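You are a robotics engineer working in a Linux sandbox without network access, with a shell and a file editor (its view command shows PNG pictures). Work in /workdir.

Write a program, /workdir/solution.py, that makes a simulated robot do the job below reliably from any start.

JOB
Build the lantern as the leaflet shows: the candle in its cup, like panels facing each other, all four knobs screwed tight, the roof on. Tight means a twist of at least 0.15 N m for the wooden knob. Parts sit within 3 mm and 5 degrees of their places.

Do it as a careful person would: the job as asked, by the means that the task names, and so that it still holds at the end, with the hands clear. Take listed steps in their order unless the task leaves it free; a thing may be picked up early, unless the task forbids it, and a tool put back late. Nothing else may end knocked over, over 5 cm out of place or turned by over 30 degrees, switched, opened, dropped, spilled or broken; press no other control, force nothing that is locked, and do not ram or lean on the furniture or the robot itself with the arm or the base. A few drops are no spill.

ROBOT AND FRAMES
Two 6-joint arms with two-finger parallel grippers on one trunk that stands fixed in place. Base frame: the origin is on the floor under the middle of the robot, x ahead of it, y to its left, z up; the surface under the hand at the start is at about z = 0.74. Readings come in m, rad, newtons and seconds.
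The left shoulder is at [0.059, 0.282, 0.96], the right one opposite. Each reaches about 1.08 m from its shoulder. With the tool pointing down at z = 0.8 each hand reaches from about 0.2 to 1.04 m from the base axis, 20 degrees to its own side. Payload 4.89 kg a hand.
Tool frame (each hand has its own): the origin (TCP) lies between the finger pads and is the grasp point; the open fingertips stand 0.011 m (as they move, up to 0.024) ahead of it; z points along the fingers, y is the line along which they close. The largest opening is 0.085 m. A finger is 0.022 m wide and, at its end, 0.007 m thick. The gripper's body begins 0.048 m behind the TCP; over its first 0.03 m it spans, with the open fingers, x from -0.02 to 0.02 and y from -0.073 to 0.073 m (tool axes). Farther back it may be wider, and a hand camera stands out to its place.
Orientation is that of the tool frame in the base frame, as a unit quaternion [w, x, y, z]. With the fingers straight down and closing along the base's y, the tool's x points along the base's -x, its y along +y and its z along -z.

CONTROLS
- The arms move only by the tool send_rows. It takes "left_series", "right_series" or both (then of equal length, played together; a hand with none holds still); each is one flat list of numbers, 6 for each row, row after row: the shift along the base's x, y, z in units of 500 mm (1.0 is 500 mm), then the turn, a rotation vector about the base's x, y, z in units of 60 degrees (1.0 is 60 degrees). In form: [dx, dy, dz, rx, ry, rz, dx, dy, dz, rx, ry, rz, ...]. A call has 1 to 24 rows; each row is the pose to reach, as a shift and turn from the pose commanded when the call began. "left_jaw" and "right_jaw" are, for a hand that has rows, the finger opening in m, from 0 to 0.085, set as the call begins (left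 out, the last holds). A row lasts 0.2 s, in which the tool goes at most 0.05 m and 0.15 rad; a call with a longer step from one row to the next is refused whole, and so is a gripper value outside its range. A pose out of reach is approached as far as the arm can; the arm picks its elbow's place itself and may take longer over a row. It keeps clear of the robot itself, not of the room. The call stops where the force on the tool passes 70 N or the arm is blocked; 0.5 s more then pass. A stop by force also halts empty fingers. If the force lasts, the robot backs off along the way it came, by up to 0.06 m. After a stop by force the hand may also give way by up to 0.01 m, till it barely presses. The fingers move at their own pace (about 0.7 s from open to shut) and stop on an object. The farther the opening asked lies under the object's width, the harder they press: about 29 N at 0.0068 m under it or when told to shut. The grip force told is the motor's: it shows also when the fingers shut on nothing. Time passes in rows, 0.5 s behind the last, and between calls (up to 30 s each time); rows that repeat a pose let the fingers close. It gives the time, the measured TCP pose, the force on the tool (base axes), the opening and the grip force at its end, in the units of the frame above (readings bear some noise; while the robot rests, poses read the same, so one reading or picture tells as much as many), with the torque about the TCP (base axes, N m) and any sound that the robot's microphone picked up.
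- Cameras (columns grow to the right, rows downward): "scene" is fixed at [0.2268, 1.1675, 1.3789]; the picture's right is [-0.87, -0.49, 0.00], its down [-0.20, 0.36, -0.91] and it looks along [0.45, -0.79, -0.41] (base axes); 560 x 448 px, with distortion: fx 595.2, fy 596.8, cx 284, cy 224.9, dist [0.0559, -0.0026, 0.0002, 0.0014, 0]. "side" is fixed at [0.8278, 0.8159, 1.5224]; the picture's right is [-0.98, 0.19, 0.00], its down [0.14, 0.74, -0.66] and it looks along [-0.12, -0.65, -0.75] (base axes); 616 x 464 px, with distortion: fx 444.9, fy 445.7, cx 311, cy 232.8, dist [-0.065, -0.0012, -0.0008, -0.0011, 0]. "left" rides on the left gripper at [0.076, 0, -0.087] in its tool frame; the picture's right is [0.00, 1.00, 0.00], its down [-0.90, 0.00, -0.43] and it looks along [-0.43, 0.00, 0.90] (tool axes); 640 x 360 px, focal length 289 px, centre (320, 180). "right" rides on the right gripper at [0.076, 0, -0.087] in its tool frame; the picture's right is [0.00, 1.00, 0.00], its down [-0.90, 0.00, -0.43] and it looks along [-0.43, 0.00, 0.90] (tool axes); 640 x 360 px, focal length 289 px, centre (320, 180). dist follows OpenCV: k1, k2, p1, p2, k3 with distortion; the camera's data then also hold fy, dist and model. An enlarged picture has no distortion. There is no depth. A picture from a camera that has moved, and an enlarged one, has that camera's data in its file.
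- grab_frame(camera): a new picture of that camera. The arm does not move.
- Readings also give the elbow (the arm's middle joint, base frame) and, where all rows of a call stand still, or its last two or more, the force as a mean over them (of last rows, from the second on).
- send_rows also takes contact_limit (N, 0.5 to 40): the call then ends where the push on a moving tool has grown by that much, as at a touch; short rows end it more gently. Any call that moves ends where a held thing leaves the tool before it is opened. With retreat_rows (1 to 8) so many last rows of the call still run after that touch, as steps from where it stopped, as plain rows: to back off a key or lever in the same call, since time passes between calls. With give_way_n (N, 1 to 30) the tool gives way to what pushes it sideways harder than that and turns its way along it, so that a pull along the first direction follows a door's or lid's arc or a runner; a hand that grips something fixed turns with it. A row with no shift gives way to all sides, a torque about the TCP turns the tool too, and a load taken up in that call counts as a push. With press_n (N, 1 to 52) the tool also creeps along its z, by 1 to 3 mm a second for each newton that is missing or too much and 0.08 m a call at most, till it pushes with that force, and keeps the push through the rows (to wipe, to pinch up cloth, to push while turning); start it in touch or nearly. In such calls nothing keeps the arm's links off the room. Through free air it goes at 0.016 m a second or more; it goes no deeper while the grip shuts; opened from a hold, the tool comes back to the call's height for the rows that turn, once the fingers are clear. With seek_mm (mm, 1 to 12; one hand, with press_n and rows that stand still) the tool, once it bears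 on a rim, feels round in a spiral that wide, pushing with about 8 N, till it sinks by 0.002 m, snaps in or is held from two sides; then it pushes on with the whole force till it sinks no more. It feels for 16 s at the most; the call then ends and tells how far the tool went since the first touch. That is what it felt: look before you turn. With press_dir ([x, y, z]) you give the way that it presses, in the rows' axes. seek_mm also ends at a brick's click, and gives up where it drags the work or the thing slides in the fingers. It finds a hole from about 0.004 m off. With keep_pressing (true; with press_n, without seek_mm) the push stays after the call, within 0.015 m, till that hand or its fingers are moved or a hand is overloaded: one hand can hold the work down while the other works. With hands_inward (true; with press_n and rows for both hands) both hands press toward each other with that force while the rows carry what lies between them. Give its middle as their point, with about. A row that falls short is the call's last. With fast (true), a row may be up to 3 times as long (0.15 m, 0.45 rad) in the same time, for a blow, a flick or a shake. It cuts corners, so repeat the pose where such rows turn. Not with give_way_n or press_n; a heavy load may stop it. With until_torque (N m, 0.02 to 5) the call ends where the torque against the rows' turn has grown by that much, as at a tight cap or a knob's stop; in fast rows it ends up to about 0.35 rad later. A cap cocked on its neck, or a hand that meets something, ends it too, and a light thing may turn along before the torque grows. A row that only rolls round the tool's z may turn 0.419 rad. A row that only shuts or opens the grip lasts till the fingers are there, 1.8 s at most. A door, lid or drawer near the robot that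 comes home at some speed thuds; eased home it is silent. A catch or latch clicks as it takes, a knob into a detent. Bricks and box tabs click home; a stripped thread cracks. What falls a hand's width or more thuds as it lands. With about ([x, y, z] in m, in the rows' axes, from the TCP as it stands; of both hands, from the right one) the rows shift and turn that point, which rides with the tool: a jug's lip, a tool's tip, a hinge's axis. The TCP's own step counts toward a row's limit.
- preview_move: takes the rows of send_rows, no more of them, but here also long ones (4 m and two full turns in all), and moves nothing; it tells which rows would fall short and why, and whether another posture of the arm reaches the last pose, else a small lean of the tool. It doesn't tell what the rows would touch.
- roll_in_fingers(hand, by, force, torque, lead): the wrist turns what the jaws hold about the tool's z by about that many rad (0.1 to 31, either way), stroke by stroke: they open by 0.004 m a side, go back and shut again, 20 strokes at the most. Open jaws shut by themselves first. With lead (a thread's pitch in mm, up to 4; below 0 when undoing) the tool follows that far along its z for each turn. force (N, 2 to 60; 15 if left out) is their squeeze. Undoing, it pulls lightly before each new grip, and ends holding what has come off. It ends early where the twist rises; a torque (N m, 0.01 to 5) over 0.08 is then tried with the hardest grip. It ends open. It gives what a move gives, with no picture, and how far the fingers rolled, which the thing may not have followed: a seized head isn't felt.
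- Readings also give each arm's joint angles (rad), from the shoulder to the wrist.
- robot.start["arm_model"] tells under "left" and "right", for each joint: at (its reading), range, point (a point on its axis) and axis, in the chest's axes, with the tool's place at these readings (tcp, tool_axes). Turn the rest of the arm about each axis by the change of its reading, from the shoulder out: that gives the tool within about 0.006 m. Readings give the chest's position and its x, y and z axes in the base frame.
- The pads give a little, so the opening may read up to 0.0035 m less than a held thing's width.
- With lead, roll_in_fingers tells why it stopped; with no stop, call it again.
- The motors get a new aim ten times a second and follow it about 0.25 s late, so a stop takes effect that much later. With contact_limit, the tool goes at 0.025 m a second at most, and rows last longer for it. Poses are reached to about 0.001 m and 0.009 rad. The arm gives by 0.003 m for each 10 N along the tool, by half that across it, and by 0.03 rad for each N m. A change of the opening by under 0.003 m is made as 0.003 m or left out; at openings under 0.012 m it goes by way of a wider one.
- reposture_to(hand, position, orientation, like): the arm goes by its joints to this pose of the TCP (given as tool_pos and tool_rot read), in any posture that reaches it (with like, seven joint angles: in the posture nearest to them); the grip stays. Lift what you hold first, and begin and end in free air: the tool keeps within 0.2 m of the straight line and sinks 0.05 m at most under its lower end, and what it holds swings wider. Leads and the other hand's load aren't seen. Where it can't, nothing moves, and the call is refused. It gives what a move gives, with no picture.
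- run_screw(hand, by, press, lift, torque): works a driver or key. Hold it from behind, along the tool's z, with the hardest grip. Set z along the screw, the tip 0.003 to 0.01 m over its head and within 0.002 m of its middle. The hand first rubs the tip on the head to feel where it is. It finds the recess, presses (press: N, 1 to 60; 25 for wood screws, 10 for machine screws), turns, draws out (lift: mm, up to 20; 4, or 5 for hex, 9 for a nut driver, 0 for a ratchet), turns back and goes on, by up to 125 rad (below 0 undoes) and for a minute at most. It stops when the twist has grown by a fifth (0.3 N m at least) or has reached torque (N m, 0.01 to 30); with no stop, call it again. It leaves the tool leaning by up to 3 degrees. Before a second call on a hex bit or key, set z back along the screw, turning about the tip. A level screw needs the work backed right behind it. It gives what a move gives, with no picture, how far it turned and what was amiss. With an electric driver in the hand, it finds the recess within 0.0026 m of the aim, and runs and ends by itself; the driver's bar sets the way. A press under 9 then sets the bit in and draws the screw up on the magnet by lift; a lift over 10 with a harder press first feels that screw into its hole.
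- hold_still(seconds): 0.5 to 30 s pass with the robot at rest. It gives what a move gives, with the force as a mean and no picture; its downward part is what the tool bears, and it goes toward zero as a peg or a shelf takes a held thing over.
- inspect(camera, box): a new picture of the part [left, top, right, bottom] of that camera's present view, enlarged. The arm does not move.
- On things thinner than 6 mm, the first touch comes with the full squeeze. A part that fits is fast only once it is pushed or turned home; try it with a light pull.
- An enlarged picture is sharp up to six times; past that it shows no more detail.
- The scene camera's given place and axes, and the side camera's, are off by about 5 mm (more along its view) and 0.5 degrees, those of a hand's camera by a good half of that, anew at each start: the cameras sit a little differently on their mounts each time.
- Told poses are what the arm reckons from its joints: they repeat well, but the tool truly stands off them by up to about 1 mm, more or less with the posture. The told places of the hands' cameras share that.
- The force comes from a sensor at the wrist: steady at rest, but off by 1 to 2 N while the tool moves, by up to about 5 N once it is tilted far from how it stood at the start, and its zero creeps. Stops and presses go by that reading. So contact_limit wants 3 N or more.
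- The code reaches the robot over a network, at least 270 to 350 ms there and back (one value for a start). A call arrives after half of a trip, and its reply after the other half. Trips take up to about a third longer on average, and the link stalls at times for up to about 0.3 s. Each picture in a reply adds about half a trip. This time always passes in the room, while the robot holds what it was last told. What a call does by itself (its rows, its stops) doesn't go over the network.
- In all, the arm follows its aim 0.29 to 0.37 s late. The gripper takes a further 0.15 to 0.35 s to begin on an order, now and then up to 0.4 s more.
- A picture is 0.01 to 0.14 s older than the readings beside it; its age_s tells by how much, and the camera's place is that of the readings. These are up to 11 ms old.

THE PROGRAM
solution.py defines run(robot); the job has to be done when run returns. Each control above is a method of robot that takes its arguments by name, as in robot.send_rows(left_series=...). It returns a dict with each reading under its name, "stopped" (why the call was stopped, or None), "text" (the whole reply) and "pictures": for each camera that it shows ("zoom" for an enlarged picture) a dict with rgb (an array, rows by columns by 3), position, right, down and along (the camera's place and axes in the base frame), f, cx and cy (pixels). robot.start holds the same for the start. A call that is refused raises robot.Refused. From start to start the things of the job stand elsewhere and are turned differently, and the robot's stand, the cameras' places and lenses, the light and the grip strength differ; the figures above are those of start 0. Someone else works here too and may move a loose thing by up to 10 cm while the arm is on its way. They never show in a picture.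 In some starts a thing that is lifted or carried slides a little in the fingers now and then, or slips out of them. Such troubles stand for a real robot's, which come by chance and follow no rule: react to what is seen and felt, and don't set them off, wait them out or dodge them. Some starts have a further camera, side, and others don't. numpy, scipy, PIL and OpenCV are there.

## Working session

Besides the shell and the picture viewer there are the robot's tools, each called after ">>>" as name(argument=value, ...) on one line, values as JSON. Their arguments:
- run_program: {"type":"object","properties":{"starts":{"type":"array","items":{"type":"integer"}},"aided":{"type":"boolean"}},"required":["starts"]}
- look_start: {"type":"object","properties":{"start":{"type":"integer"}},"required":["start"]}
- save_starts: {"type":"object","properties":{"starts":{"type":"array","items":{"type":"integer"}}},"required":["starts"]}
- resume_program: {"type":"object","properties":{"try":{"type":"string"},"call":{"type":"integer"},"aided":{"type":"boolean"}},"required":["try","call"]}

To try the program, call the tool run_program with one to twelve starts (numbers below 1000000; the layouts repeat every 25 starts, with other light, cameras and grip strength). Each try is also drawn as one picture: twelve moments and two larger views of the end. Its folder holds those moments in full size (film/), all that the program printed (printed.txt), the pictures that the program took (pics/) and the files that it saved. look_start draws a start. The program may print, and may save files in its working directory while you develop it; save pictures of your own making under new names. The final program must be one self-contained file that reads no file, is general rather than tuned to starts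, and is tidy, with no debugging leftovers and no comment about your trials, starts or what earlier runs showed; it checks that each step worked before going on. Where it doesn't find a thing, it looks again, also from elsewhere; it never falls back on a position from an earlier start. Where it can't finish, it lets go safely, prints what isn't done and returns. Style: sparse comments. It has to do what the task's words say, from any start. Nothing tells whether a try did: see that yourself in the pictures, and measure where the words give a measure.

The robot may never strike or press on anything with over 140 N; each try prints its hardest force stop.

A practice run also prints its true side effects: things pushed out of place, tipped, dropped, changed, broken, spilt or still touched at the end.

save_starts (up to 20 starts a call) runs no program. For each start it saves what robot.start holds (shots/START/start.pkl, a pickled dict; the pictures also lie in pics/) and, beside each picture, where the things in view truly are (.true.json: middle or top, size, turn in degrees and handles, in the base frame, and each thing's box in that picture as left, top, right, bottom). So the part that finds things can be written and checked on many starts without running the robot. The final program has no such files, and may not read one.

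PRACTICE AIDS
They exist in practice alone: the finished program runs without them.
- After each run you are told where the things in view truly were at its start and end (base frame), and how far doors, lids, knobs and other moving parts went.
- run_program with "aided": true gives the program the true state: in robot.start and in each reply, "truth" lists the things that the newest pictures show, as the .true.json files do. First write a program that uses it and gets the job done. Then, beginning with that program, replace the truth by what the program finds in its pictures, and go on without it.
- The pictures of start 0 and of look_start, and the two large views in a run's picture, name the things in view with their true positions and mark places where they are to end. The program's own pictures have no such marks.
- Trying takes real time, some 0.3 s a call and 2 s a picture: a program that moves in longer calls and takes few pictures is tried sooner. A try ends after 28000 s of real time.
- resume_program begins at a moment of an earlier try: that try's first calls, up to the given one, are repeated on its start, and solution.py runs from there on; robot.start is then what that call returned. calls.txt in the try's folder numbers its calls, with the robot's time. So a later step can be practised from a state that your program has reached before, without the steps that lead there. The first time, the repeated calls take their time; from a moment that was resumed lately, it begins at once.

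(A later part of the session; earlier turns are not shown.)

```bash
cd /workdir && cat src/e_arm.py src/f_plan.py
```

```text
# ---------------------------------------------------------------- the arms

SHOULDER = np.array([0.06, 0.42, 0.96])
UPPER_ARM, FOREARM, SIDESTEP, WRIST, TOOL = 0.425, 0.392, 0.134, 0.1, 0.2418
DOWN = rot_y(np.pi)
ROW_UNITS = np.array([0.5] * 3 + [60 * DEG] * 3)
WIDE_OPEN = 0.085
TURN_STEP = 0.5 * DEG


class Trouble(Exception):
    """Things are not as they were thought to be."""


def dot(a, b):
    return (a * b).sum(-1)


class Arm:
    """The geometry of one arm, with the elbow up."""

    def __init__(self, name):
        self.name = name
        self.side = 1 if name == "left" else -1
        self.mirror = np.array([1, self.side, 1])
        self.shoulder = SHOULDER * self.mirror

    def joints(self, T):
        x, z, position = (T[..., :3, k] * self.mirror for k in (0, 2, 3))
        wrist = position - TOOL * z - SHOULDER
        swing = np.arctan2(wrist[..., 1], wrist[..., 0]) + np.arcsin(SIDESTEP / norm(wrist[..., :2]).clip(SIDESTEP))
        ahead = np.stack([np.cos(swing), np.sin(swing), 0 * swing], -1)
        across = np.cross(UP, ahead)
        link = np.cross(z, across)
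        link /= norm(link).clip(1e-9)[..., None]
        out, up = dot(wrist - WRIST * link, ahead), (wrist - WRIST * link)[..., 2]
        elbow = np.arccos(((out ** 2 + up ** 2 - UPPER_ARM ** 2 - FOREARM ** 2) / (2 * UPPER_ARM * FOREARM)).clip(-1, 1))
        lift = np.arctan2(out, up) - np.arctan2(FOREARM * np.sin(elbow), UPPER_ARM + FOREARM * np.cos(elbow))
        return np.stack([swing, lift, elbow, np.arctan2(-link[..., 2], dot(link, ahead)),
                         np.arccos(-dot(z, across).clip(-1, 1)),
                         np.arctan2(-dot(x, np.cross(link, z)), -dot(x, link))], -1)

    def forward(self, joints):
        """The tool's pose, and points along the forearm and wrist."""
        swing, lift, elbow, pitch, bend, roll = joints
        ahead = np.array([np.cos(swing), np.sin(swing), 0])
        across = np.cross(UP, ahead)
        link = np.cos(pitch) * ahead - np.sin(pitch) * UP
        z = np.sin(bend) * np.cross(across, link) - np.cos(bend) * across
        x = -np.cos(roll) * link - np.sin(roll) * np.cross(link, z)
        steps = [SHOULDER + UPPER_ARM * (np.sin(lift) * ahead + np.cos(lift) * UP)]
        steps += [FOREARM / 8 * (np.sin(lift + elbow) * ahead + np.cos(lift + elbow) * UP)] * 8
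        steps += [-SIDESTEP / 3 * across] * 3 + [WRIST / 2 * link] * 2
        points = np.cumsum(steps, axis=0) * self.mirror
        x, z = x * self.mirror, z * self.mirror
        T = np.eye(4)
        T[:3] = np.c_[x, np.cross(z, x), z, points[-1] + TOOL * z]
        return T, points

    def strain(self, T):
        """0 where a pose is easy, about 1 at the end of a joint's range, infinite beyond."""
        _, _, elbow, _, bend, roll = np.moveaxis(self.joints(T), -1, 0)
        strain = ((35 - elbow / DEG).clip(0) / 24) ** 2 + ((np.abs(roll) - 2.0).clip(0) / 1.2) ** 2
        return np.where((elbow > 10 * DEG) & (np.abs(roll) < 2.97) & (np.sin(bend) > 0.35), strain, np.inf)

    def pulled_in(self, T):
        """The pose, drawn toward the shoulder as far as it takes to reach it."""
        inward = (self.shoulder - T[:3, 3]) * [1, 1, 0]
        options = np.array([shift(*(k * 4 * MM * inward / norm(inward))) @ T for k in range(60)])
        return options[np.argmax(self.joints(options)[:, 2] > 14 * DEG)]

    def sweep(self, A, B):
        """Poses on the way from A (left out) to B, with the joints turning evenly."""
        a, b = self.joints(A), self.joints(B)
        count = int(max(norm(B[:3, 3] - A[:3, 3]) / 0.04, np.abs(b - a).max() / 0.12)) + 1
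        while True:
            poses = [self.forward(a + (b - a) * k / count)[0] for k in range(count + 1)]
            if max(norm(offset(P, Q).reshape(2, 3) / [[0.042], [0.125]]).max() for P, Q in zip(poses, poses[1:])) <= 1:
                return poses[1:]
            count += 1 + count // 8


class Hand(Arm):
    """An arm with its gripper and camera; grip is the held thing's pose in the tool frame."""

    def __init__(self, robot, name):
        super().__init__(name)
        self.robot = robot
        self.mount = MOUNT.copy()
        self.held = self.grip = None
        self.note(robot.start)

    def note(self, reply):
        w, x, y, z = reply[f"{self.name}_tool_rot"]
        self.pose = pose(reply[f"{self.name}_tool_pos"], Rotation.from_quat([x, y, z, w]).as_rotvec())
        self.opening = reply[f"{self.name}_grip_width"]
        self.force = np.array(reply[f"{self.name}_force"])
        self.torque = np.array(reply[f"{self.name}_ft_torque"])
        self.stopped = reply["stopped"]
        if self.held and self.opening < self.held.kind.width - min(5 * MM, 0.7 * self.held.kind.width):
            name, self.held = self.held.kind.name, None
            raise Trouble(f"the {name} is not in the fingers")
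        return reply

    def follow(self, poses, jaw=None, **options):
        """Moves through the poses; tells whether it got to the end without a stop."""
        if jaw is not None:
            options[f"{self.name}_jaw"] = float(np.clip(jaw, 0, WIDE_OPEN))
        for k in range(0, len(poses), 22):
            rows = np.ravel([offset(self.pose, T) / ROW_UNITS for T in poses[k:k + 22]])
            self.note(self.robot.send_rows(**{f"{self.name}_series": rows.tolist()}, **options))
            dbg(self, 'rows', len(poses[k:k + 22]), options, poses[k:k + 22][-1])  # dbg
            if self.stopped:
                return False
        return True

    def move(self, poses, **options):
        if not self.follow(poses, **options):
            raise Trouble(f"the {self.name} hand was stopped ({self.stopped})")

    def snapped(self, T):
        """The arm only takes whole millimetre steps along the tool's axes: the nearest such place to T's."""
        return self.pose @ shift(*np.round(apply(inv(self.pose), T[:3, 3]) / MM) * MM)

    def creep(self, position, step=MM, limit=6):
        """Shifts the tool straight to a position in whole steps; tells whether it got there untouched."""
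        poses = [self.snapped(T) for T in line(shift(*self.pose[:3, 3]), shift(*position), 1.01 * step)]
        return self.follow(poses, contact_limit=limit)

    def square_up(self, goal):
        """Turns the tool as in goal, in the whole steps that the arm takes."""
        for _ in range(2):
            turn = np.round(offset(np.eye(4), inv(self.pose) @ goal)[3:] / TURN_STEP * 0.9) * TURN_STEP
            if turn.any():
                level = self.pose @ pose(turn=turn)
                self.move(line(self.pose, level, turn=0.04) + [level])

    def set_jaw(self, opening):
        self.follow([self.pose], jaw=opening)

    def view(self, picture):
        return View(picture, self.mount, self.opening)

    def look(self):
        view = self.view(self.robot.grab_frame(camera=self.name)["pictures"][self.name])
        self.pose = view.tool
        return view

    def enlarge(self, box):
        return self.view(self.robot.inspect(camera=self.name, box=[int(v) for v in box])["pictures"]["zoom"])

    def close_up(self, wide, points):
        """An enlarged picture of these points, from where the wide view was just taken."""
        pixels = wide.project(points).clip(0, wide.size)
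        middle, half = (pixels.max(0) + pixels.min(0)) / 2, np.ptp(pixels, axis=0) / 2 + 8
        half = wide.size * np.clip((half / wide.size).max(), 1 / 10, 1 / 2)
        middle = middle.clip(half, wide.size - half)
        return self.enlarge([*(middle - half), *(middle + half)])

    def calibrate(self):
        """Finds the camera's true place from its view of the open fingers; tells whether that worked."""
        group = fit_pads([self.enlarge(box) for box in ((50, 205, 290, 340), (350, 205, 590, 340))])
        dbg('calibrate', self.name, group[0][0].quality)  # dbg
        if group[0][0].quality > 0.65:
            calibrate(self.mount, [group])
        return group[0][0].quality > 0.65


# ---------------------------------------------------------------- the table and the ways across it

CRUISE = TABLE + 0.17
ARM_RADIUS = 0.062
LIFT = 0.025
ROD_CIRCLE = norm(RODS[0]) * MM
TRAILER = ROD_CIRCLE + 0.08 * np.sqrt(2)


class Thing:
    """Something on the table. Once built in, seat is its pose in the base's frame."""

    def __init__(self, kind, T):
        self.kind, self.shape, self.pose, self.seat = kind, kind.shape, T, None


Transfer = collections.namedtuple("Transfer", "hand thing grasp opening target hover cost")


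def tilt_cost(T):
    """Nothing for a tool that points down; infinite where it leans too far or its jaws don't close level."""
    tilt = np.arccos((-T[..., 2, 2]).clip(-1, 1))
    return np.where((tilt < 70 * DEG) & (np.abs(T[..., 2, 1]) < 0.2), 1.5 * tilt ** 2 + 0.3 * tilt, np.inf)


def rim_points(vertices):
    """Points round the shadow of a convex body on the table."""
    corners = vertices[ConvexHull(vertices[:, :2]).vertices, :2]
    corners = corners[::1 + len(corners) // 13]
    return np.vstack([np.linspace(a, b, 1 + int(norm(b - a) / 0.01), endpoint=False) for a, b in loop(corners)])


def heading_vector(angle):
    return np.stack([np.cos(angle), np.sin(angle)], -1)


def drawn(states, rod, bearing, distance):
    """Where the base (x, y, heading) gets when one rod is raised and led off at a bearing: the far corner trails."""
    facing = states[..., 2] + (rod + 0.5) * np.pi / 2
    swing = bearing - 2 * np.arctan(np.tan(bearing / 2) * np.exp(-distance / TRAILER))
    middle = (states[..., :2] + ROD_CIRCLE * (heading_vector(facing) - heading_vector(facing + swing))
              + distance[..., None] * heading_vector(facing + bearing))
    return np.concatenate([middle, (states[..., 2] + swing)[..., None]], -1)


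class Scene:
    def __init__(self):
        self.things = []
        self.corners = None

    def all(self, *kinds):
        return [thing for thing in self.things if thing.kind in kinds]

    def loose(self, *kinds):
        return [thing for thing in self.all(*kinds) if thing.seat is None]

    def built(self, *kinds):
        return [thing for thing in self.all(*kinds) if thing.seat is not None]

    @property
    def base(self):
        return self.all(BASE)[0]

    def put(self, thing, T):
        thing.pose = T
        for part in self.things:
            if thing.kind is BASE and part.seat is not None:
                part.pose = T @ part.seat

    def bodies(self, *without):
        return [(thing.shape, thing.pose) for thing in self.things if thing not in without]

    def clearance(self, hand, T, opening, bodies, load=None):
        """The room round the arm at tool pose T, and round its load (a shape and its grip)."""
        shape = gripper(round(max(opening, 0) / MM))
        if lowest(shape, T) < TABLE + 1.2 * MM:
            return -1.0
        points = hand.forward(hand.joints(T))[1]
        points = points[points[:, 2] < TABLE + 0.22 + ARM_RADIUS]
        least = min([0.03, *(points[:, 2] - TABLE - ARM_RADIUS)])
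        for body in bodies:
            least = min(least, gap(shape, T, *body))
            if load:
                least = min(least, gap(load[0], T @ load[1], *body))
            if len(points):
                least = min(least, body[0].distance(apply(inv(body[1]), points)).min() - ARM_RADIUS)
        return least

    def room_along(self, hand, poses, opening, bodies, load=None, needed=0.0):
        if not np.isfinite(hand.strain(np.array(poses))).all():
            return -1.0
        least = 1.0
        for T in poses:
            least = min(least, self.clearance(hand, T, opening, bodies, load))
            if least < needed:
                break
        return least

    def route(self, hand, start, goal, opening, bodies, load=None, tries=40):
        """Poses that lead up, over everything and down to the goal, or None."""
        ends = min(self.clearance(hand, T, opening, bodies, load) for T in (start, goal))
        needed = min(0.012, 0.6 * ends) if ends > 0 else ends - MM
        shapes = [(gripper(round(max(opening, 0) / MM)), np.eye(4))] + [load] * bool(load)
        rises = [max(0, CRUISE - min(lowest(shape, T @ grip) for shape, grip in shapes)) for T in (start, goal)]
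        direct = norm(goal[:3, 3] - start[:3, 3]) < 0.05
        dice = np.random.default_rng(0)
        for attempt in range(tries):
            noise = dice.normal(size=(2, 6)) * [0.025, 0.025, 0.01, 0.2, 0.2, 0.2] * (attempt > 3)
            first, last = (hand.pulled_in(moved(raised(T, rise + 0.025 * (attempt % 4)), twist))
                           for T, rise, twist in zip((start, goal), (0, 0) if direct and not attempt else rises, noise))
            if not np.isfinite(hand.strain(np.array([first, last]))).all():
                continue
            poses = line(start, first) + hand.sweep(first, last) + line(last, goal)
            fine = [T for A, B in zip([start] + poses, poses) for T in line(A, B, 0.013, 0.06)]
            if self.room_along(hand, fine, opening, bodies, load, needed) >= needed:
                return poses
        return None

    def standoff(self, hand, thing, grasp):
        """Where the hand waits over a thing, with the fingers clear of it."""
        T = thing.pose @ grasp
        return hand.pulled_in(raised(T, min(0.075, highest(thing.shape, thing.pose) - T[2, 3] + 0.05)))

    def room_to_take(self, hand, thing, grasp):
        """The least room on the way down to a thing and up with it, and the opening to come with."""
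        T, others = thing.pose @ grasp, self.bodies(thing)
        room = self.room_along(hand, [T, raised(T, LIFT)], thing.kind.width, others, needed=MM)
        if room < MM:
            return room, 0.0
        way = line(self.standoff(hand, thing, grasp), T, 0.012)[::-1]
        options = []
        for spare in (0.016, 0.009):
            opening = thing.kind.width + spare
            own = min(gap(gripper(round(opening / MM)), P, thing.shape, thing.pose) for P in way)
            options.append((min(room, self.room_along(hand, way, opening, others, needed=MM), 3 * own - 4 * MM,
                                0.6 * spare), opening))
        return max(options)

    def room_to_leave(self, hand, thing, grasp, target, hover):
        T = target @ grasp
        way = [T] + line(T, raised(T, hover), 0.015)
        return self.room_along(hand, way, thing.kind.width + 0.008, self.bodies(thing), needed=0.7 * MM)

    def plan(self, hands, thing, targets, hover, upright=False, surcharge=None, patience=400):
        """The best way for one hand to take a thing straight to one of the target poses, or None."""
        kind, options = thing.kind, []
        for hand in hands:
            picks = thing.pose @ kind.grasps
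            costs = kind.costs + tilt_cost(picks) + np.maximum(hand.strain(picks), hand.strain(raised(picks, LIFT)))
            costs += 0.03 * np.abs(hand.joints(picks)[:, 5] - hand.joints(hand.pose)[5])
            costs[(picks[:, 2, :3] @ gripper(round(kind.width / MM)).vertices.T).min(1) + picks[:, 2, 3]
                  < TABLE + 1.2 * MM] = np.inf
            usable = np.flatnonzero(np.isfinite(costs))
            places = np.array(targets)[:, None] @ kind.grasps[usable]
            total = (costs[usable] + tilt_cost(places) + 0.03 * np.abs(hand.joints(places)[..., 5])
                     + np.maximum(hand.strain(places), hand.strain(raised(places, hover))))
            total[upright & (places[..., 2, 2] > -0.999)] = np.inf
            options += [(total[t, g], hand, usable[g], t) for t, g in zip(*np.nonzero(np.isfinite(total)))]
        best = None
        taking = functools.cache(lambda hand, g: self.room_to_take(hand, thing, kind.grasps[g]))
        for cost, hand, g, t in sorted(options, key=lambda option: option[0]):
            if patience < 0 or (best and cost > best.cost - 0.1):
                break
            room, opening = taking(hand, g)
            if room < MM:
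                continue
            patience -= 1 + 5 * bool(best)
            grasp, target = kind.grasps[g], targets[t]
            cost += 0.6 * max(0, 1 - room / 0.009)
            if (best and cost > best.cost) or self.room_to_leave(hand, thing, grasp, target, hover) < 0.7 * MM:
                continue
            patience -= 10
            if self.route(hand, raised(thing.pose @ grasp, LIFT), raised(target @ grasp, hover), kind.width,
                          self.bodies(thing), (thing.shape, inv(grasp)), tries=10):
                best = Transfer(hand, thing, grasp, opening, target, hover, cost)
        return best

    def free_spots(self, thing, hands, keep_out=()):
        """Roomy places on the table within easy reach of one of the hands, the handiest first."""
        size = norm(thing.shape.vertices[:, :2]).max()
        spots = CELLS[::5, ::5].reshape(-1, 3)
        room = np.minimum(spots[:, :2] - self.corners[0], self.corners[1] - spots[:, :2]).min(1) + 0.02
        for shape, T in self.bodies(thing) + list(keep_out):
            room = np.minimum(room, outside(footprint(shape, T), spots) - 0.2 * (highest(shape, T) - TABLE))
        reach = np.min([norm(spots[:, :2] - hand.shoulder[:2]) for hand in hands], axis=0)
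        costs = norm(spots - thing.pose[:3, 3]) + 3 * (reach - 0.8).clip(0) + 6 * (size + 0.04 - room).clip(0)
        chosen = []
        for spot in spots[[k for k in np.argsort(costs) if room[k] > size + 0.005 and reach[k] < 0.89]]:
            if all(norm(spot - other) > 0.05 for other in chosen):
                chosen.append(spot)
        return chosen[:14]

    def stretch(self, hands, states):
        """How hard it is to build on a base at these states (x, y, heading)."""
        rods = states[..., None, :2] + ROD_CIRCLE * heading_vector(states[..., 2:] + np.arange(0.5, 4) * np.pi / 2)
        rack = self.all(RACK)[0].pose[:3, 3]
        near, far = (norm(rods - hand.shoulder[:2]).max(-1) for hand in sorted(hands, key=lambda h: norm(h.shoulder - rack)))
        overhang = self.corners[0][0] + 0.02 - rods[..., 0].min(-1)
        return sum((excess.clip(0) / 0.015) ** 2 for excess in (near - 0.86, far - 0.875, overhang))

    def base_ways(self, hands):
        """Ways for the base to where both hands can work on it, the best first, by a beam search over straight pulls.

        Each is a list of pulls (a rod and the base's states) and the things that are in its way."""
        here = np.r_[self.base.pose[:2, 3], heading(self.base.pose)]
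        things = [t for t in self.things if t.seat is None and t.kind not in (BASE, ARCHED, CROSSED)]
        rims = [np.vstack([rim_points(apply(t.pose, s.vertices)) for s in t.shape.solids]) for t in things]
        points, firsts = np.vstack(rims).astype(np.float32), np.cumsum([0] + [len(rim) for rim in rims[:-1]])
        fixed = np.array([t.kind in (RACK, LEAFLET) for t in things])

        def rooms(states):
            states = states.astype(np.float32)
            x, y = np.moveaxis(points - states[..., None, :2], -1, 0)
            c, s = np.cos(states[..., 2:]), np.sin(states[..., 2:])
            return np.minimum.reduceat(np.maximum(np.abs(c * x + s * y), np.abs(c * y - s * x)), firsts, -1) - 0.08

        def crowding(room):
            return 0.5 * (1 - room / 0.035).clip(0, 1).sum(-1)

        needed = np.minimum(np.where(fixed, 0.009, 0.014), rooms(here) - 1.5 * MM)
        rod, bearing, distance = np.meshgrid(range(4), np.arange(-90, 91, 15) * DEG, np.arange(1, 7) * 0.015, indexing="ij")
        beam = [(0.0, here, [], np.zeros(len(things), bool))]
        ways = [(self.stretch(hands, here) + crowding(rooms(here)), [], beam[0][3])]
        for _ in range(6):
            options = []
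            for spent, state, pulls, moved_aside in beam:
                states = drawn(state, rod, bearing, distance)
                room = rooms(states)
                hit = np.logical_or.accumulate(room < needed, axis=2) | moved_aside
                held_at = state[:2] + ROD_CIRCLE * heading_vector(state[2] + (rod + 0.5) * np.pi / 2)
                reach = np.min([norm(held_at - hand.shoulder[:2]) for hand in hands], axis=0)
                costs = (spent + 0.3 + distance * (2 + np.abs(bearing)) + 12 * (reach - 0.88).clip(0)
                         + 99 * (states[..., 0] < self.corners[0][0] + 0.06))
                stretch, toll = self.stretch(hands, states), hit @ np.where(fixed, 99, 1)
                finals = costs + toll + stretch + crowding(np.where(hit, 1, room))
                promise = costs + toll + 0.15 * np.sqrt(stretch)
                for k in {*np.argsort(promise, axis=None)[:40], finals.argmin()}:
                    k = np.unravel_index(k, promise.shape)
                    way = pulls + [(k[0], np.vstack([state, states[k[:2]][:k[2] + 1]]))]
                    options.append((promise[k], costs[k], states[k], way, hit[k]))
                    ways.append((finals[k], way, hit[k]))
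            cells = {}
            for _, *node in sorted(options, key=lambda option: option[0]):
                cells.setdefault((*np.round(node[1] / [0.012, 0.012, 0.12]), *node[3]), node)
            beam = list(cells.values())[:90]
        return [(pulls, [t for t, in_way in zip(things, hit) if in_way])
                for cost, pulls, hit in sorted(ways, key=lambda way: way[0]) if cost < 99]

    def plan_base(self, hands):
        """The next pull on the base as hand, grasp and poses, then the whole way and what is in it; None if it stays."""
        tried = set()
        for pulls, blockers in self.base_ways(hands):
            if not pulls or len(tried) > 40:
                return None
            poses = [np.array([shift(x, y, self.base.pose[2, 3]) @ rot_z(a) for x, y, a in states]) for _, states in pulls]
            if pulls[0][1].tobytes() not in tried:
                tried.add(pulls[0][1].tobytes())
                carrier = self.base_carrier(hands, pulls[0][0], poses[0], self.bodies(self.base, *blockers))
                if carrier:
                    return *carrier, poses[0], np.vstack(poses), blockers
        return None

    def base_carrier(self, hands, rod, poses, bodies):
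        own = norm(BASE.grasps[:, :2, 3] - RODS[rod] * MM) < 0.03
        options = []
        for hand in hands:
            tools = poses[:, None] @ BASE.grasps[own]
            costs = BASE.costs[own] + (hand.strain(tools) + 2 * tilt_cost(tools)).max(0)
            costs[np.abs(np.diff(hand.joints(tools)[..., 5], axis=0)).max(0) > 1] = np.inf
            options += [(cost, hand, grasp) for cost, grasp in zip(costs, BASE.grasps[own]) if cost < 3]
        for _, hand, grasp in sorted(options, key=lambda option: option[0])[:30]:
            if (self.room_to_take(hand, self.base, grasp)[0] > 3 * MM
                    and self.room_along(hand, list(poses @ grasp), 0.016, bodies) > 8 * MM):
                return hand, grasp
        return None
```

```bash
cd /workdir && cat src/g_job.py; cat dev/debug.py
```

```text
# ---------------------------------------------------------------- the job

PARKING = np.array([0.45, 0.42, 1.1])
LOOKOUTS = ((0.62, 0.40, 0), (0.80, 0.50, -70), (0.80, 0.30, -70), (0.77, 0.10, -70),
            (0.77, 0.05, 70), (0.80, 0.25, 70), (0.82, 0.45, 70))
IN_FINGERS = np.array([0.008, 0.002, 0.002, 0.02, 0.08, 0.02])
IN_PLACE = np.array([0.001, 0.001, 0.0006, 0.002, 0.002, 0.01])
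SEATED = np.array([0.002, 0.002, 0.003, 0.01, 0.01, 0.05])
TIGHT, THREAD_PITCH = 0.22, 1.0
SETBACKS = 4

POST_FOOT = BOARD - 4
FRAME_FOOT = POST_FOOT + POST_LENGTH
FRAME_TOP = FRAME_FOOT + FRAME_HEIGHT
SIDES = [rot_z(k * np.pi / 2) @ site(0, RODS[0, 1], BOARD) for k in range(4)]
# For each kind, in the leaflet's order: its seats in the base's frame, how far above a seat (mm) it meets a rim,
# and the kind that it fits into.
Step = collections.namedtuple("Step", "seats rims host")
STEPS = {CUP: Step([site(z=BOARD - 4)], [4], BASE),
         CANDLE: Step([site(z=BOARD)], [14], CUP),
         POST: Step([site(x, y, POST_FOOT) for x, y in RODS], [ROD_TOP - POST_FOOT, 4], BASE),
         ARCHED: Step(SIDES, [FRAME_FOOT - BOARD], POST),
         CROSSED: Step(SIDES, [FRAME_FOOT - BOARD], POST),
         FRAME: Step([site(z=FRAME_FOOT)], [ROD_TOP - FRAME_FOOT], BASE),
         KNOB: Step([site(x, y, FRAME_TOP) for x, y in RODS], [ROD_TOP - FRAME_TOP], BASE),
         ROOF: Step([site(z=FRAME_TOP - 8)], [8], FRAME)}
PROBES = sorted(box(range(-2, 3), range(-2, 3), [0]) * MM, key=norm)[:13]


class GivingUp(Exception):
    """The job cannot be finished."""


class Builder:
    def __init__(self, robot):
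        self.robot = robot
        self.hands = [Hand(robot, name) for name in HANDS]
        self.calibrated = set()
        self.scene = Scene()
        self.rounds = -1

    # ------------------------------------------------ getting about

    def park(self, hand):
        goal = shift(*PARKING * hand.mirror) @ DOWN
        if norm(goal[:3, 3] - hand.pose[:3, 3]) > 0.02:
            self.drive(hand, goal)

    def drive(self, hand, goal, jaw=None):
        load = (hand.held.shape, hand.grip) if hand.held else None
        opening = hand.opening if jaw is None else max(jaw, hand.opening)
        poses = self.scene.route(hand, hand.pose, goal, opening, self.scene.bodies(hand.held), load)
        if not poses:
            raise Trouble(f"the {hand.name} hand finds no clear way")
        hand.move(poses, jaw=jaw)

    def travel(self, hand, goal, jaw=None):
        for other in self.hands:
            if other is not hand:
                self.park(other)
        self.drive(hand, goal, jaw)

    # ------------------------------------------------ looking

    def look_round(self, sway):
        views = []
        for hand in self.hands:
            for x, y, turn in LOOKOUTS:
                self.travel(hand, shift(x - 0.02 * sway, y * hand.side, 1.05)
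                            @ rot_z((turn - 25 * sway * np.sign(turn - 1)) * hand.side * DEG) @ DOWN, WIDE_OPEN)
                views.append(hand.look())
                if hand not in self.calibrated and hand.calibrate():
                    self.calibrated.add(hand)
        return views

    def survey(self):
        """Finds the base and everything that is not built in yet."""
        for _ in range(3):
            self.rounds += 1
            missing = self.take_stock(Survey(self.look_round(self.rounds % 3)))
            if not missing:
                return
            print("Not found yet:", ", ".join(missing))
        raise GivingUp("the " + " and the ".join(missing) + " cannot be found")

    def take_stock(self, survey):
        """Rebuilds the scene from a survey; gives the names of what is missing."""
        scene = self.scene
        scene.corners = survey.corners if scene.corners is None else scene.corners
        built = scene.built(*STEPS)
        scene.things = scene.all(LEAFLET, RACK) + (scene.all(BASE) + built if built else [])
        if built:
            self.measure_lantern(clear_views(survey.views, scene.base.pose[:3, 3], []), 0.11, 45 * DEG)
        missing = []
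        for kind in (LEAFLET, BASE, RACK, ARCHED, CROSSED, FRAME, ROOF, CUP, POST, CANDLE, KNOB):
            wanted = kind.count - len(scene.all(kind))
            if wanted and kind is RACK:
                racks = [fit.pose for fit in survey.search(kind, kind.rests, scene.bodies(), 8)]
                if racks:
                    scene.things.append(Thing(kind, max(racks, key=lambda T: sum(
                        score for score, _ in self.panels_in(survey, T)))))
            elif wanted and kind in (ARCHED, CROSSED):
                for rack in scene.all(RACK):
                    scene.things += [panel for score, panel in self.panels_in(survey, rack.pose)
                                     if score > 0.25 and panel.kind is kind][:wanted]
            elif wanted:
                for fit in survey.search(kind, kind.rests, scene.bodies(), 3 + 2 * wanted):
                    dbg('  found', kind.name, fit.pose, round(fit.score, 2))  # dbg
                    if fit.score > 0.24 and len(scene.all(kind)) < kind.count and all(
                            gap(kind.shape, fit.pose, *body) > -4 * MM for body in scene.bodies(*scene.all(LEAFLET))):
                        scene.things.append(Thing(kind, fit.pose))
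            if len(scene.all(kind)) < kind.count:
                missing.append(kind.name)
        return missing

    def panels_in(self, survey, rack):
        """For each slot of a rack, the panel that suits it best and its score."""
        found = []
        for slot in SLOTS:
            others = [body for body in self.scene.bodies() if body[0] is not ARCHED.shape and body[0] is not RACK.shape]
            others += [(RACK.shape, rack)] + [(ARCHED.shape, rack @ other) for other in SLOTS if other is not slot]
            views = clear_views(survey.views, (rack @ slot @ site(z=PANEL_HEIGHT))[:3, 3], others)
            if views:
                fit = locate(views, ARCHED.shape, rack @ slot, 3 * MM, 0, others)
                match, kind = max(((colour_match(views, kind, fit.pose, others), kind) for kind in (ARCHED, CROSSED)),
                                  key=lambda pair: pair[0])
                dbg('  slot', kind.name, fit.pose, round(fit.quality, 2), round(match, 2))  # dbg
                found.append((fit.quality * np.sqrt(match), Thing(kind, fit.pose)))
        return found

    def surroundings(self, *without):
        """All that may hide something, held things included."""
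        return (self.scene.bodies(*without, *(hand.held for hand in self.hands))
                + [(hand.held.shape, hand.pose @ hand.grip) for hand in self.hands if hand.held])

    def measure(self, views, thing, reach=6 * MM, swing=4 * DEG):
        """Finds a thing anew near where it was; tells how far it was off."""
        others = self.surroundings(thing)
        fit = locate(views, thing.shape, thing.pose, reach, swing * (thing.shape.period > 0), others)
        match = colour_match(views, thing.kind, fit.pose, others)
        change = offset(thing.pose, fit.pose)
        dbg('  measure', thing.kind.name, fit.pose, change, 'q %.2f c %.2f n %d' % (fit.quality, match, fit.count))  # dbg
        dbg_draw('measure', views, [(thing.shape, fit.pose)], others)  # dbg
        if fit.quality < (0.3 if norm(change[:3]) < 2.5 * MM else 0.45) or fit.count < 25:
            raise Trouble(f"the {thing.kind.name} is not where it was")
        self.scene.put(thing, fit.pose)
        return norm(change[:3]) + norm(change[3:]) * max(0.04, thing.shape.radius)

    def measure_lantern(self, views, reach=5 * MM, swing=2 * DEG):
        """Finds the base anew, with all that is built on it."""
        scene = self.scene
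        parts = scene.built(*STEPS)
        whole = joined([(BASE.shape, np.eye(4))] + [(part.shape, part.seat) for part in parts])
        others = self.surroundings(scene.base, *parts)
        upright = shift(*scene.base.pose[:2, 3], TABLE) @ rot_z(heading(scene.base.pose))
        fit = locate(views, whole, upright, reach, swing, others)
        dbg('  lantern', fit.pose, offset(scene.base.pose, fit.pose), 'q %.2f n %d' % (fit.quality, fit.count))  # dbg
        dbg_draw('lantern', views, [(whole, fit.pose)], others)  # dbg
        if fit.quality < 0.35 or fit.count < 25:
            raise Trouble("the lantern is not where it was")
        scene.put(scene.base, fit.pose)

    def measure_grip(self, hand, view):
        """Finds how the held thing sits in the fingers."""
        thing, views = hand.held, [view.in_tool()]
        fit = Fit(views, thing.shape, hand.grip, IN_FINGERS, reach=1.5 * MM)
        swung = [rot_y(angle * DEG) @ hand.grip for angle in range(-20, 21, 2)]
        slid = best_guess(views, thing.shape, swung, grid(14 * MM, MM, (1, 0, 0), (0, 0, 1)), MM, [])[0]
        slid = Fit(views, thing.shape, slid, IN_FINGERS, reach=1.5 * MM)
        if slid.quality > 1.15 * fit.quality:
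            fit = slid
        dbg('  grip', thing.kind.name, offset(hand.grip, fit.pose), 'q %.2f %.2f n %d' % (fit.quality, slid.quality, fit.count))  # dbg
        dbg_draw('grip', views, [(thing.shape, fit.pose)], [])  # dbg
        if fit.quality > 0.25:
            hand.grip = fit.pose

    # ------------------------------------------------ taking and setting down

    def close_in(self, hand, thing, grasp, opening):
        """Goes over a thing and looks at it; tells whether it lies as was thought."""
        self.travel(hand, self.scene.standoff(hand, thing, grasp), opening)
        swing = thing.shape.period / 2 if thing.kind is KNOB else 4 * DEG
        return self.measure([hand.look()], thing, swing=swing) < 4 * MM

    def take(self, hand, thing, grasp, lift=LIFT):
        goal = thing.pose @ grasp
        hand.move(line(hand.pose, goal, 0.01), contact_limit=6)
        hand.set_jaw(0)
        dbg('  width', hand.opening)  # dbg
        if abs(hand.opening - thing.kind.width + MM) > 3.5 * MM:
            raise Trouble(f"the fingers did not get the {thing.kind.name}")
        hand.held, hand.grip = thing, inv(hand.pose) @ thing.pose
        centred = inv(grasp)
        hand.grip = moved(hand.grip, offset(hand.grip, centred) * [0, 1, 0, 1, 0, 1])
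        hand.move(line(hand.pose, raised(hand.pose, lift), 0.008))

    def release(self, hand, rise):
        thing = hand.held
        self.scene.put(thing, hand.pose @ hand.grip)
        hand.held = None
        hand.set_jaw(thing.kind.width + 0.009)
        hand.move(line(hand.pose, hand.pulled_in(raised(hand.pose, rise)), 0.02))

    def set_down(self, hand, target):
        """Puts the held thing on the table."""
        self.travel(hand, hand.pulled_in(raised(target @ inv(hand.grip), 0.03)))
        self.measure_grip(hand, hand.look())
        hand.move(line(hand.pose, raised(target @ inv(hand.grip), 0.022), 0.008))
        self.lower(hand, target, 4)
        thing = hand.held
        self.release(hand, 0.05)
        self.scene.put(thing, target)

    def carry(self, thing, planner):
        """Picks a thing up by the planner's choice, planning anew if a close look shows it lying otherwise."""
        for _ in range(4):
            plan = planner()
            if not plan:
                raise Trouble(f"no way is clear to move the {thing.kind.name}")
            dbg('plan', thing.kind.name, plan.hand.name, thing.pose @ plan.grasp, '->', plan.target @ plan.grasp, round(plan.cost, 2))  # dbg
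            if self.close_in(plan.hand, thing, plan.grasp, plan.opening):
                self.take(plan.hand, thing, plan.grasp)
                return plan
        raise Trouble(f"the {thing.kind.name} is not seen clearly")

    def plan_aside(self, thing, keep_out=(), then=None):
        """A transfer to a free place on the table, from which the next transfer can be planned."""
        scene, start = self.scene, thing.pose
        for spot in scene.free_spots(thing, self.hands, keep_out):
            targets = [shift(*spot) @ rot_z(heading(start) + turn * DEG) for turn in range(0, 360, 15)]
            plan = scene.plan(self.hands, thing, targets, 0.03, patience=100)
            if plan and then:
                thing.pose = plan.target
                plan = then() and plan
                thing.pose = start
            if plan:
                return plan
        return None

    # ------------------------------------------------ the base

    def position_base(self):
        """Draws the base to where both hands can work on it, clearing its way first."""
        scene = self.scene
        for _ in range(20):
            base = scene.base
            if scene.stretch(self.hands, np.r_[base.pose[:2, 3], heading(base.pose)]) < 0.6:
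                return
            pull = scene.plan_base(self.hands)
            if not pull:
                return
            hand, grasp, poses, way, blockers = pull
            dbg('base', hand.name, base.pose @ grasp, poses[0], poses[-1], way[-1], [b.kind.name for b in blockers])  # dbg
            if blockers:
                plan = self.carry(blockers[0], lambda: self.plan_aside(blockers[0], [(base.shape, T) for T in way]))
                self.set_down(plan.hand, plan.target)
            elif self.close_in(hand, base, grasp, 0.022):
                self.take(hand, base, grasp, 0.008)
                hand.move([raised(T @ grasp, 0.008) for A, B in zip(poses, poses[1:]) for T in line(A, B, 0.008)])
                hand.move(line(hand.pose, poses[-1] @ grasp, 0.002))
                self.release(hand, 0.07)
                scene.put(base, poses[-1])
                self.measure([hand.look()], base, 0.03, 20 * DEG)

    # ------------------------------------------------ building in

    def open_seats(self, kind):
        seats = STEPS[kind].seats
        rivals = self.scene.built(*((ARCHED, CROSSED) if seats is SIDES else (kind,)))
        free = [S for S in seats if all(norm(S[:2, 3] - other.seat[:2, 3]) > 0.02 for other in rivals)]
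        if seats is SIDES:
            for twin in self.scene.built(kind):
                free = [S for S in free if norm(S[:2, 3] + twin.seat[:2, 3]) < 0.02]
        return [S @ turn for S in free for turn in kind.turns]

    def hover(self, kind):
        return (STEPS[kind].rims[0] + 26) * MM

    def plan_building(self, thing):
        targets = [self.scene.base.pose @ seat for seat in self.open_seats(thing.kind)]
        return self.scene.plan(self.hands, thing, targets, self.hover(thing.kind), upright=thing.kind is KNOB)

    def build_in(self, kind):
        """Takes one more part of this kind to its seat, by way of the table where one move won't do."""
        scene = self.scene
        loose = sorted(scene.loose(kind), key=lambda t: min(norm(t.pose[:2, 3] - h.shoulder[:2]) for h in self.hands))
        if not loose:
            raise Trouble(f"no {kind.name} is found")
        thing = loose[0]
        plan = self.carry(thing, lambda: self.plan_building(thing)
                          or self.plan_aside(thing, then=lambda: self.plan_building(thing)))
        if plan.target[2, 3] < TABLE + 0.01:
            self.set_down(plan.hand, plan.target)
        else:
            self.insert(plan.hand, inv(scene.base.pose) @ plan.target)

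    def aim(self, hand, seat):
        """Looks at the held part and at what it fits into; gives the pose where the part is to sit."""
        scene, thing = self.scene, hand.held
        step = STEPS[thing.kind]
        hand.move([hand.pose])
        wide = hand.look()
        rim = raised(scene.base.pose @ seat, step.rims[0] * MM)
        near = hand.close_up(wide, np.vstack([apply(rim, thing.shape.vertices * [1, 1, 0]),
                                              apply(hand.pose @ hand.grip, thing.shape.vertices)]))
        self.measure_grip(hand, near)
        self.measure_lantern([wide])
        hosts = [scene.base] if step.host is BASE else [
            part for part in scene.built(step.host) if norm(part.seat[:2, 3] - seat[:2, 3]) < 0.08]
        shape = joined([(host.shape, inv(scene.base.pose) @ host.pose) for host in hosts])
        fit = Fit([near], shape, scene.base.pose, IN_PLACE, self.surroundings(*hosts), 1.2 * MM)
        dbg('  near', offset(scene.base.pose @ seat, fit.pose @ seat), 'q %.2f n %d' % (fit.quality, fit.count))  # dbg
        dbg_draw('near', [near], [(shape, fit.pose)], self.surroundings(*hosts))  # dbg
        return (fit.pose if fit.quality > 0.3 else scene.base.pose) @ seat

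    def pass_rim(self, hand, target, rim):
        """Lowers the held part past a rim, trying a step to each side where it bears on it; tells whether it is in."""
        def height():
            return (hand.pose @ hand.grip)[2, 3] - target[2, 3]

        def over(probe, level):
            return (target[:3, 3] + level * UP + hand.pose[:3, :3] @ probe * [1, 1, 0]
                    - hand.pose[:3, :3] @ hand.grip[:3, 3])

        for probe in PROBES:
            if height() < rim + MM:
                hand.creep(hand.pose[:3, 3] + (rim + 2 * MM - height()) * UP, limit=15)
            hand.creep(over(probe, rim + 3 * MM), 6 * MM, 9)
            dbg('  over', offset(target, hand.pose @ hand.grip))  # dbg
            hand.creep(over(probe, rim - 6 * MM), limit=7)
            dbg('  probe', probe / MM, 'below rim %.1f' % ((rim - height()) / MM))  # dbg
            if height() < rim - 2.4 * MM:
                return True
        return False

    def lower(self, hand, target, limit=9):
        """Lowers the held part straight down till it is borne; gives its height over the target."""
        for step, above in ((6 * MM, 3 * MM), (MM, -4 * MM)):
            drop = (hand.pose @ hand.grip)[2, 3] - target[2, 3] - above
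            if drop > 0 and not hand.creep(hand.pose[:3, 3] - drop * UP, step, limit):
                break
        dbg('  lowered', offset(target, hand.pose @ hand.grip))  # dbg
        return (hand.pose @ hand.grip)[2, 3] - target[2, 3]

    def insert(self, hand, seat):
        scene, thing = self.scene, hand.held
        kind, hover = thing.kind, self.hover(thing.kind)
        for _ in range(2):
            self.travel(hand, raised(scene.base.pose @ seat @ inv(hand.grip), hover))
            target = self.aim(hand, seat)
            if not kind.shape.period:
                target = target @ rot_z(heading(inv(target) @ hand.pose @ hand.grip))
            hand.square_up(target @ inv(hand.grip))
            if kind is KNOB:
                self.screw(hand, target)
                break
            if all(self.pass_rim(hand, target, rim * MM) for rim in STEPS[kind].rims) and self.lower(hand, target) < 3 * MM:
                self.release(hand, 0.05)
                break
            self.withdraw(hand, target[2, 3] + hover - (hand.pose @ hand.grip)[2, 3])
        else:
            raise Trouble(f"the {kind.name} does not go in")
        self.check_seat(hand, thing, seat)

    def screw(self, hand, target):
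        """Sets the held knob on its rod and turns it down till it is tight."""
        tip = raised(target, STEPS[KNOB].rims[0] * MM)
        for level in (8 * MM, 3 * MM):
            hand.creep(tip[:3, 3] + level * UP - hand.pose[:3, :3] @ hand.grip[:3, 3], 6 * MM)
        self.lower(hand, tip, 4)
        knob, start = hand.held, hand.pose
        self.scene.put(knob, hand.pose @ hand.grip)
        hand.held = None
        for _ in range(5):
            hand.note(self.robot.roll_in_fingers(hand=hand.name, by=31, force=15, torque=TIGHT, lead=THREAD_PITCH))
            dbg(hand, 'roll', offset(target, hand.pose @ hand.grip))  # dbg
            if hand.stopped:
                break
        self.scene.put(knob, target)
        tight = "twist" in (hand.stopped or "")
        hand.move(line(hand.pose, raised(hand.pose, 0.04), 0.02))
        hand.move(line(hand.pose, raised(start, 0.045)))
        if not tight:
            raise Trouble("a knob does not get tight")

    def check_seat(self, hand, thing, seat):
        """Looks whether a part that was let go sits in its place; if not, it counts as loose where it is."""
        scene = self.scene
        wide = hand.look()
        near = hand.close_up(wide, apply(scene.base.pose @ seat, thing.shape.vertices))
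        thing.seat = seat
        self.measure_lantern([wide])
        swing = thing.shape.period / 2 if thing.kind is KNOB else 0
        fits = [locate([near], thing.shape, raised(thing.pose, up * MM), 2 * MM, swing, self.surroundings(thing), SEATED)
                for up in (0, 5)]
        fit = max(fits, key=lambda fit: fit.quality)
        dbg('  check', thing.kind.name, offset(thing.pose, fit.pose), 'q %.2f %.2f n %d' % (fits[0].quality, fits[1].quality, fit.count))  # dbg
        dbg_draw('check', [near], [(thing.shape, fit.pose)], self.surroundings(thing))  # dbg
        if thing.kind is KNOB:
            thing.seat = seat @ rot_z(heading(inv(thing.pose) @ fit.pose))
            scene.put(scene.base, scene.base.pose)

    # ------------------------------------------------ the whole

    def withdraw(self, hand, height):
        if height > 0:
            hand.follow(line(hand.pose, hand.pulled_in(raised(hand.pose, height)), 0.01), contact_limit=20)

    def recover(self):
        """Leaves both hands empty and above everything; what is held goes back to where it was taken from."""
        for hand in self.hands:
            if hand.held and hand.held.kind is BASE:
                hand.follow(line(hand.pose, raised(hand.pose, -0.004), 0.002))
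                hand.held = None
            if hand.held:
                self.withdraw(hand, CRUISE - lowest(hand.held.shape, hand.pose @ hand.grip))
                self.set_down(hand, hand.held.pose)
            elif lowest(fingers(0), hand.pose) < CRUISE:
                hand.set_jaw(hand.opening + 0.01)
                self.withdraw(hand, CRUISE - lowest(fingers(0), hand.pose))

    def build(self):
        self.survey()
        if not self.scene.built(POST):
            self.position_base()
        for kind in STEPS:
            while len(self.scene.built(kind)) < kind.count:
                self.build_in(kind)

    def work(self):
        for _ in range(SETBACKS):
            try:
                self.recover()
                self.build()
                break
            except (Trouble, self.robot.Refused) as trouble:
                print("Setback:", trouble)
                dbg('SETBACK', trouble)  # dbg
            except GivingUp as reason:
                print("Giving up:", reason)
                break
        self.recover()
        for hand in self.hands:
            self.park(hand)
        undone = [kind.name for kind in STEPS if len(self.scene.built(kind)) < kind.count]
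        print("Not built in: " + ", ".join(undone) if undone else "The lantern is built.")


def run(robot):
    return dbg_run(Builder(robot))  # dbg
    Builder(robot).work()


# ---- development only
import os, pickle, time, traceback
_D = {'n': 0, 'robot': None, 'draw': True}
def _fmt(a):
    if isinstance(a, Hand):
        return f"{a.name[0].upper()} {_fmt(a.pose)} w{a.opening*1000:.1f} F{a.force.round(1).tolist()} T{a.torque.round(2).tolist()}" + (f" STOP[{a.stopped}]" if a.stopped else "")
    if isinstance(a, np.ndarray) and a.shape == (4, 4):
        tilt = lean(a) / DEG
        return "(%.1f %.1f %.1f|%.1f t%.1f)" % (*a[:3, 3] * 1000, heading(a) / DEG, min(tilt, 180 - tilt) if tilt > 125 else tilt)
    if isinstance(a, np.ndarray) and a.shape == (6,):
        return "<%.2f %.2f %.2f|%.2f %.2f %.2f>" % (*a[:3] * 1000, *a[3:] / DEG)
    return str(a)
def dbg(*a):
    with open('log.txt', 'a') as f: print(f"#{_D['n']}", *map(_fmt, a), file=f)
def dbg_save(name, views):
    pass
def dbg_draw(name, views, items, others):
    if not _D['draw']: return
    v = views[0]; im = v.rgb.copy()
    for sh, T in items:
        P, _ = visible_outline(v, sh, T, others)
        for p in v.project(apply(T, P)): cv2.circle(im, tuple(np.round(p * 16).astype(int)), 10, (255, 0, 0), -1, cv2.LINE_AA, 4)
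    cv2.imwrite(f"d{_D['n']:04d}_{name}.jpg", im[:, :, ::-1])
class _Spy:
    def __init__(s, r): s.r = r; s.start = r.start; s.Refused = r.Refused; s.b = None
    def __getattr__(s, k):
        def call(**kw):
            _D['n'] += 1
            r = getattr(s.r, k)(**kw)
            extra = [l for l in r['text'].split('\n') if not l.startswith(('left', 'right', 'chest', 'clock'))]
            if extra and k not in ('grab_frame', 'inspect'): dbg('TEXT', extra)
            return r
        return call
def dbg_state(b):
    st = dict(things=[(t.kind.name, t.pose, t.seat) for t in b.scene.things], corners=b.scene.corners, mounts=[h.mount for h in b.hands], n=_D['n'])
    pickle.dump(st, open(f"state{_D['n']:04d}.pkl", 'wb'))
def dbg_restore(b, st):
    kinds = {k.name: k for k in (LEAFLET, RACK, BASE, *STEPS)}
    for name, T, seat in st['things']:
        b.scene.things.append(Thing(kinds[name], np.array(T))); b.scene.things[-1].seat = None if seat is None else np.array(seat)
    b.scene.corners = np.array(st['corners']); _D['n'] = st['n']
    for h, m in zip(b.hands, st['mounts']): h.mount[:] = m; b.calibrated.add(h)
    first = b.survey
    def skip(): b.survey = first
    b.survey = skip
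def dbg_run(b):
    b.robot = _Spy(b.robot)
    for h in b.hands: h.robot = b.robot
    if RESUME: dbg_restore(b, RESUME)
    inner = b.build_in
    def build_in(kind):
        dbg_state(b); dbg('=====', kind.name, 'cpu %.0f' % time.process_time()); inner(kind)
    b.build_in = build_in
    try:
        b.work()
    except Exception:
        dbg(traceback.format_exc()); print(traceback.format_exc().splitlines()[-1])
```

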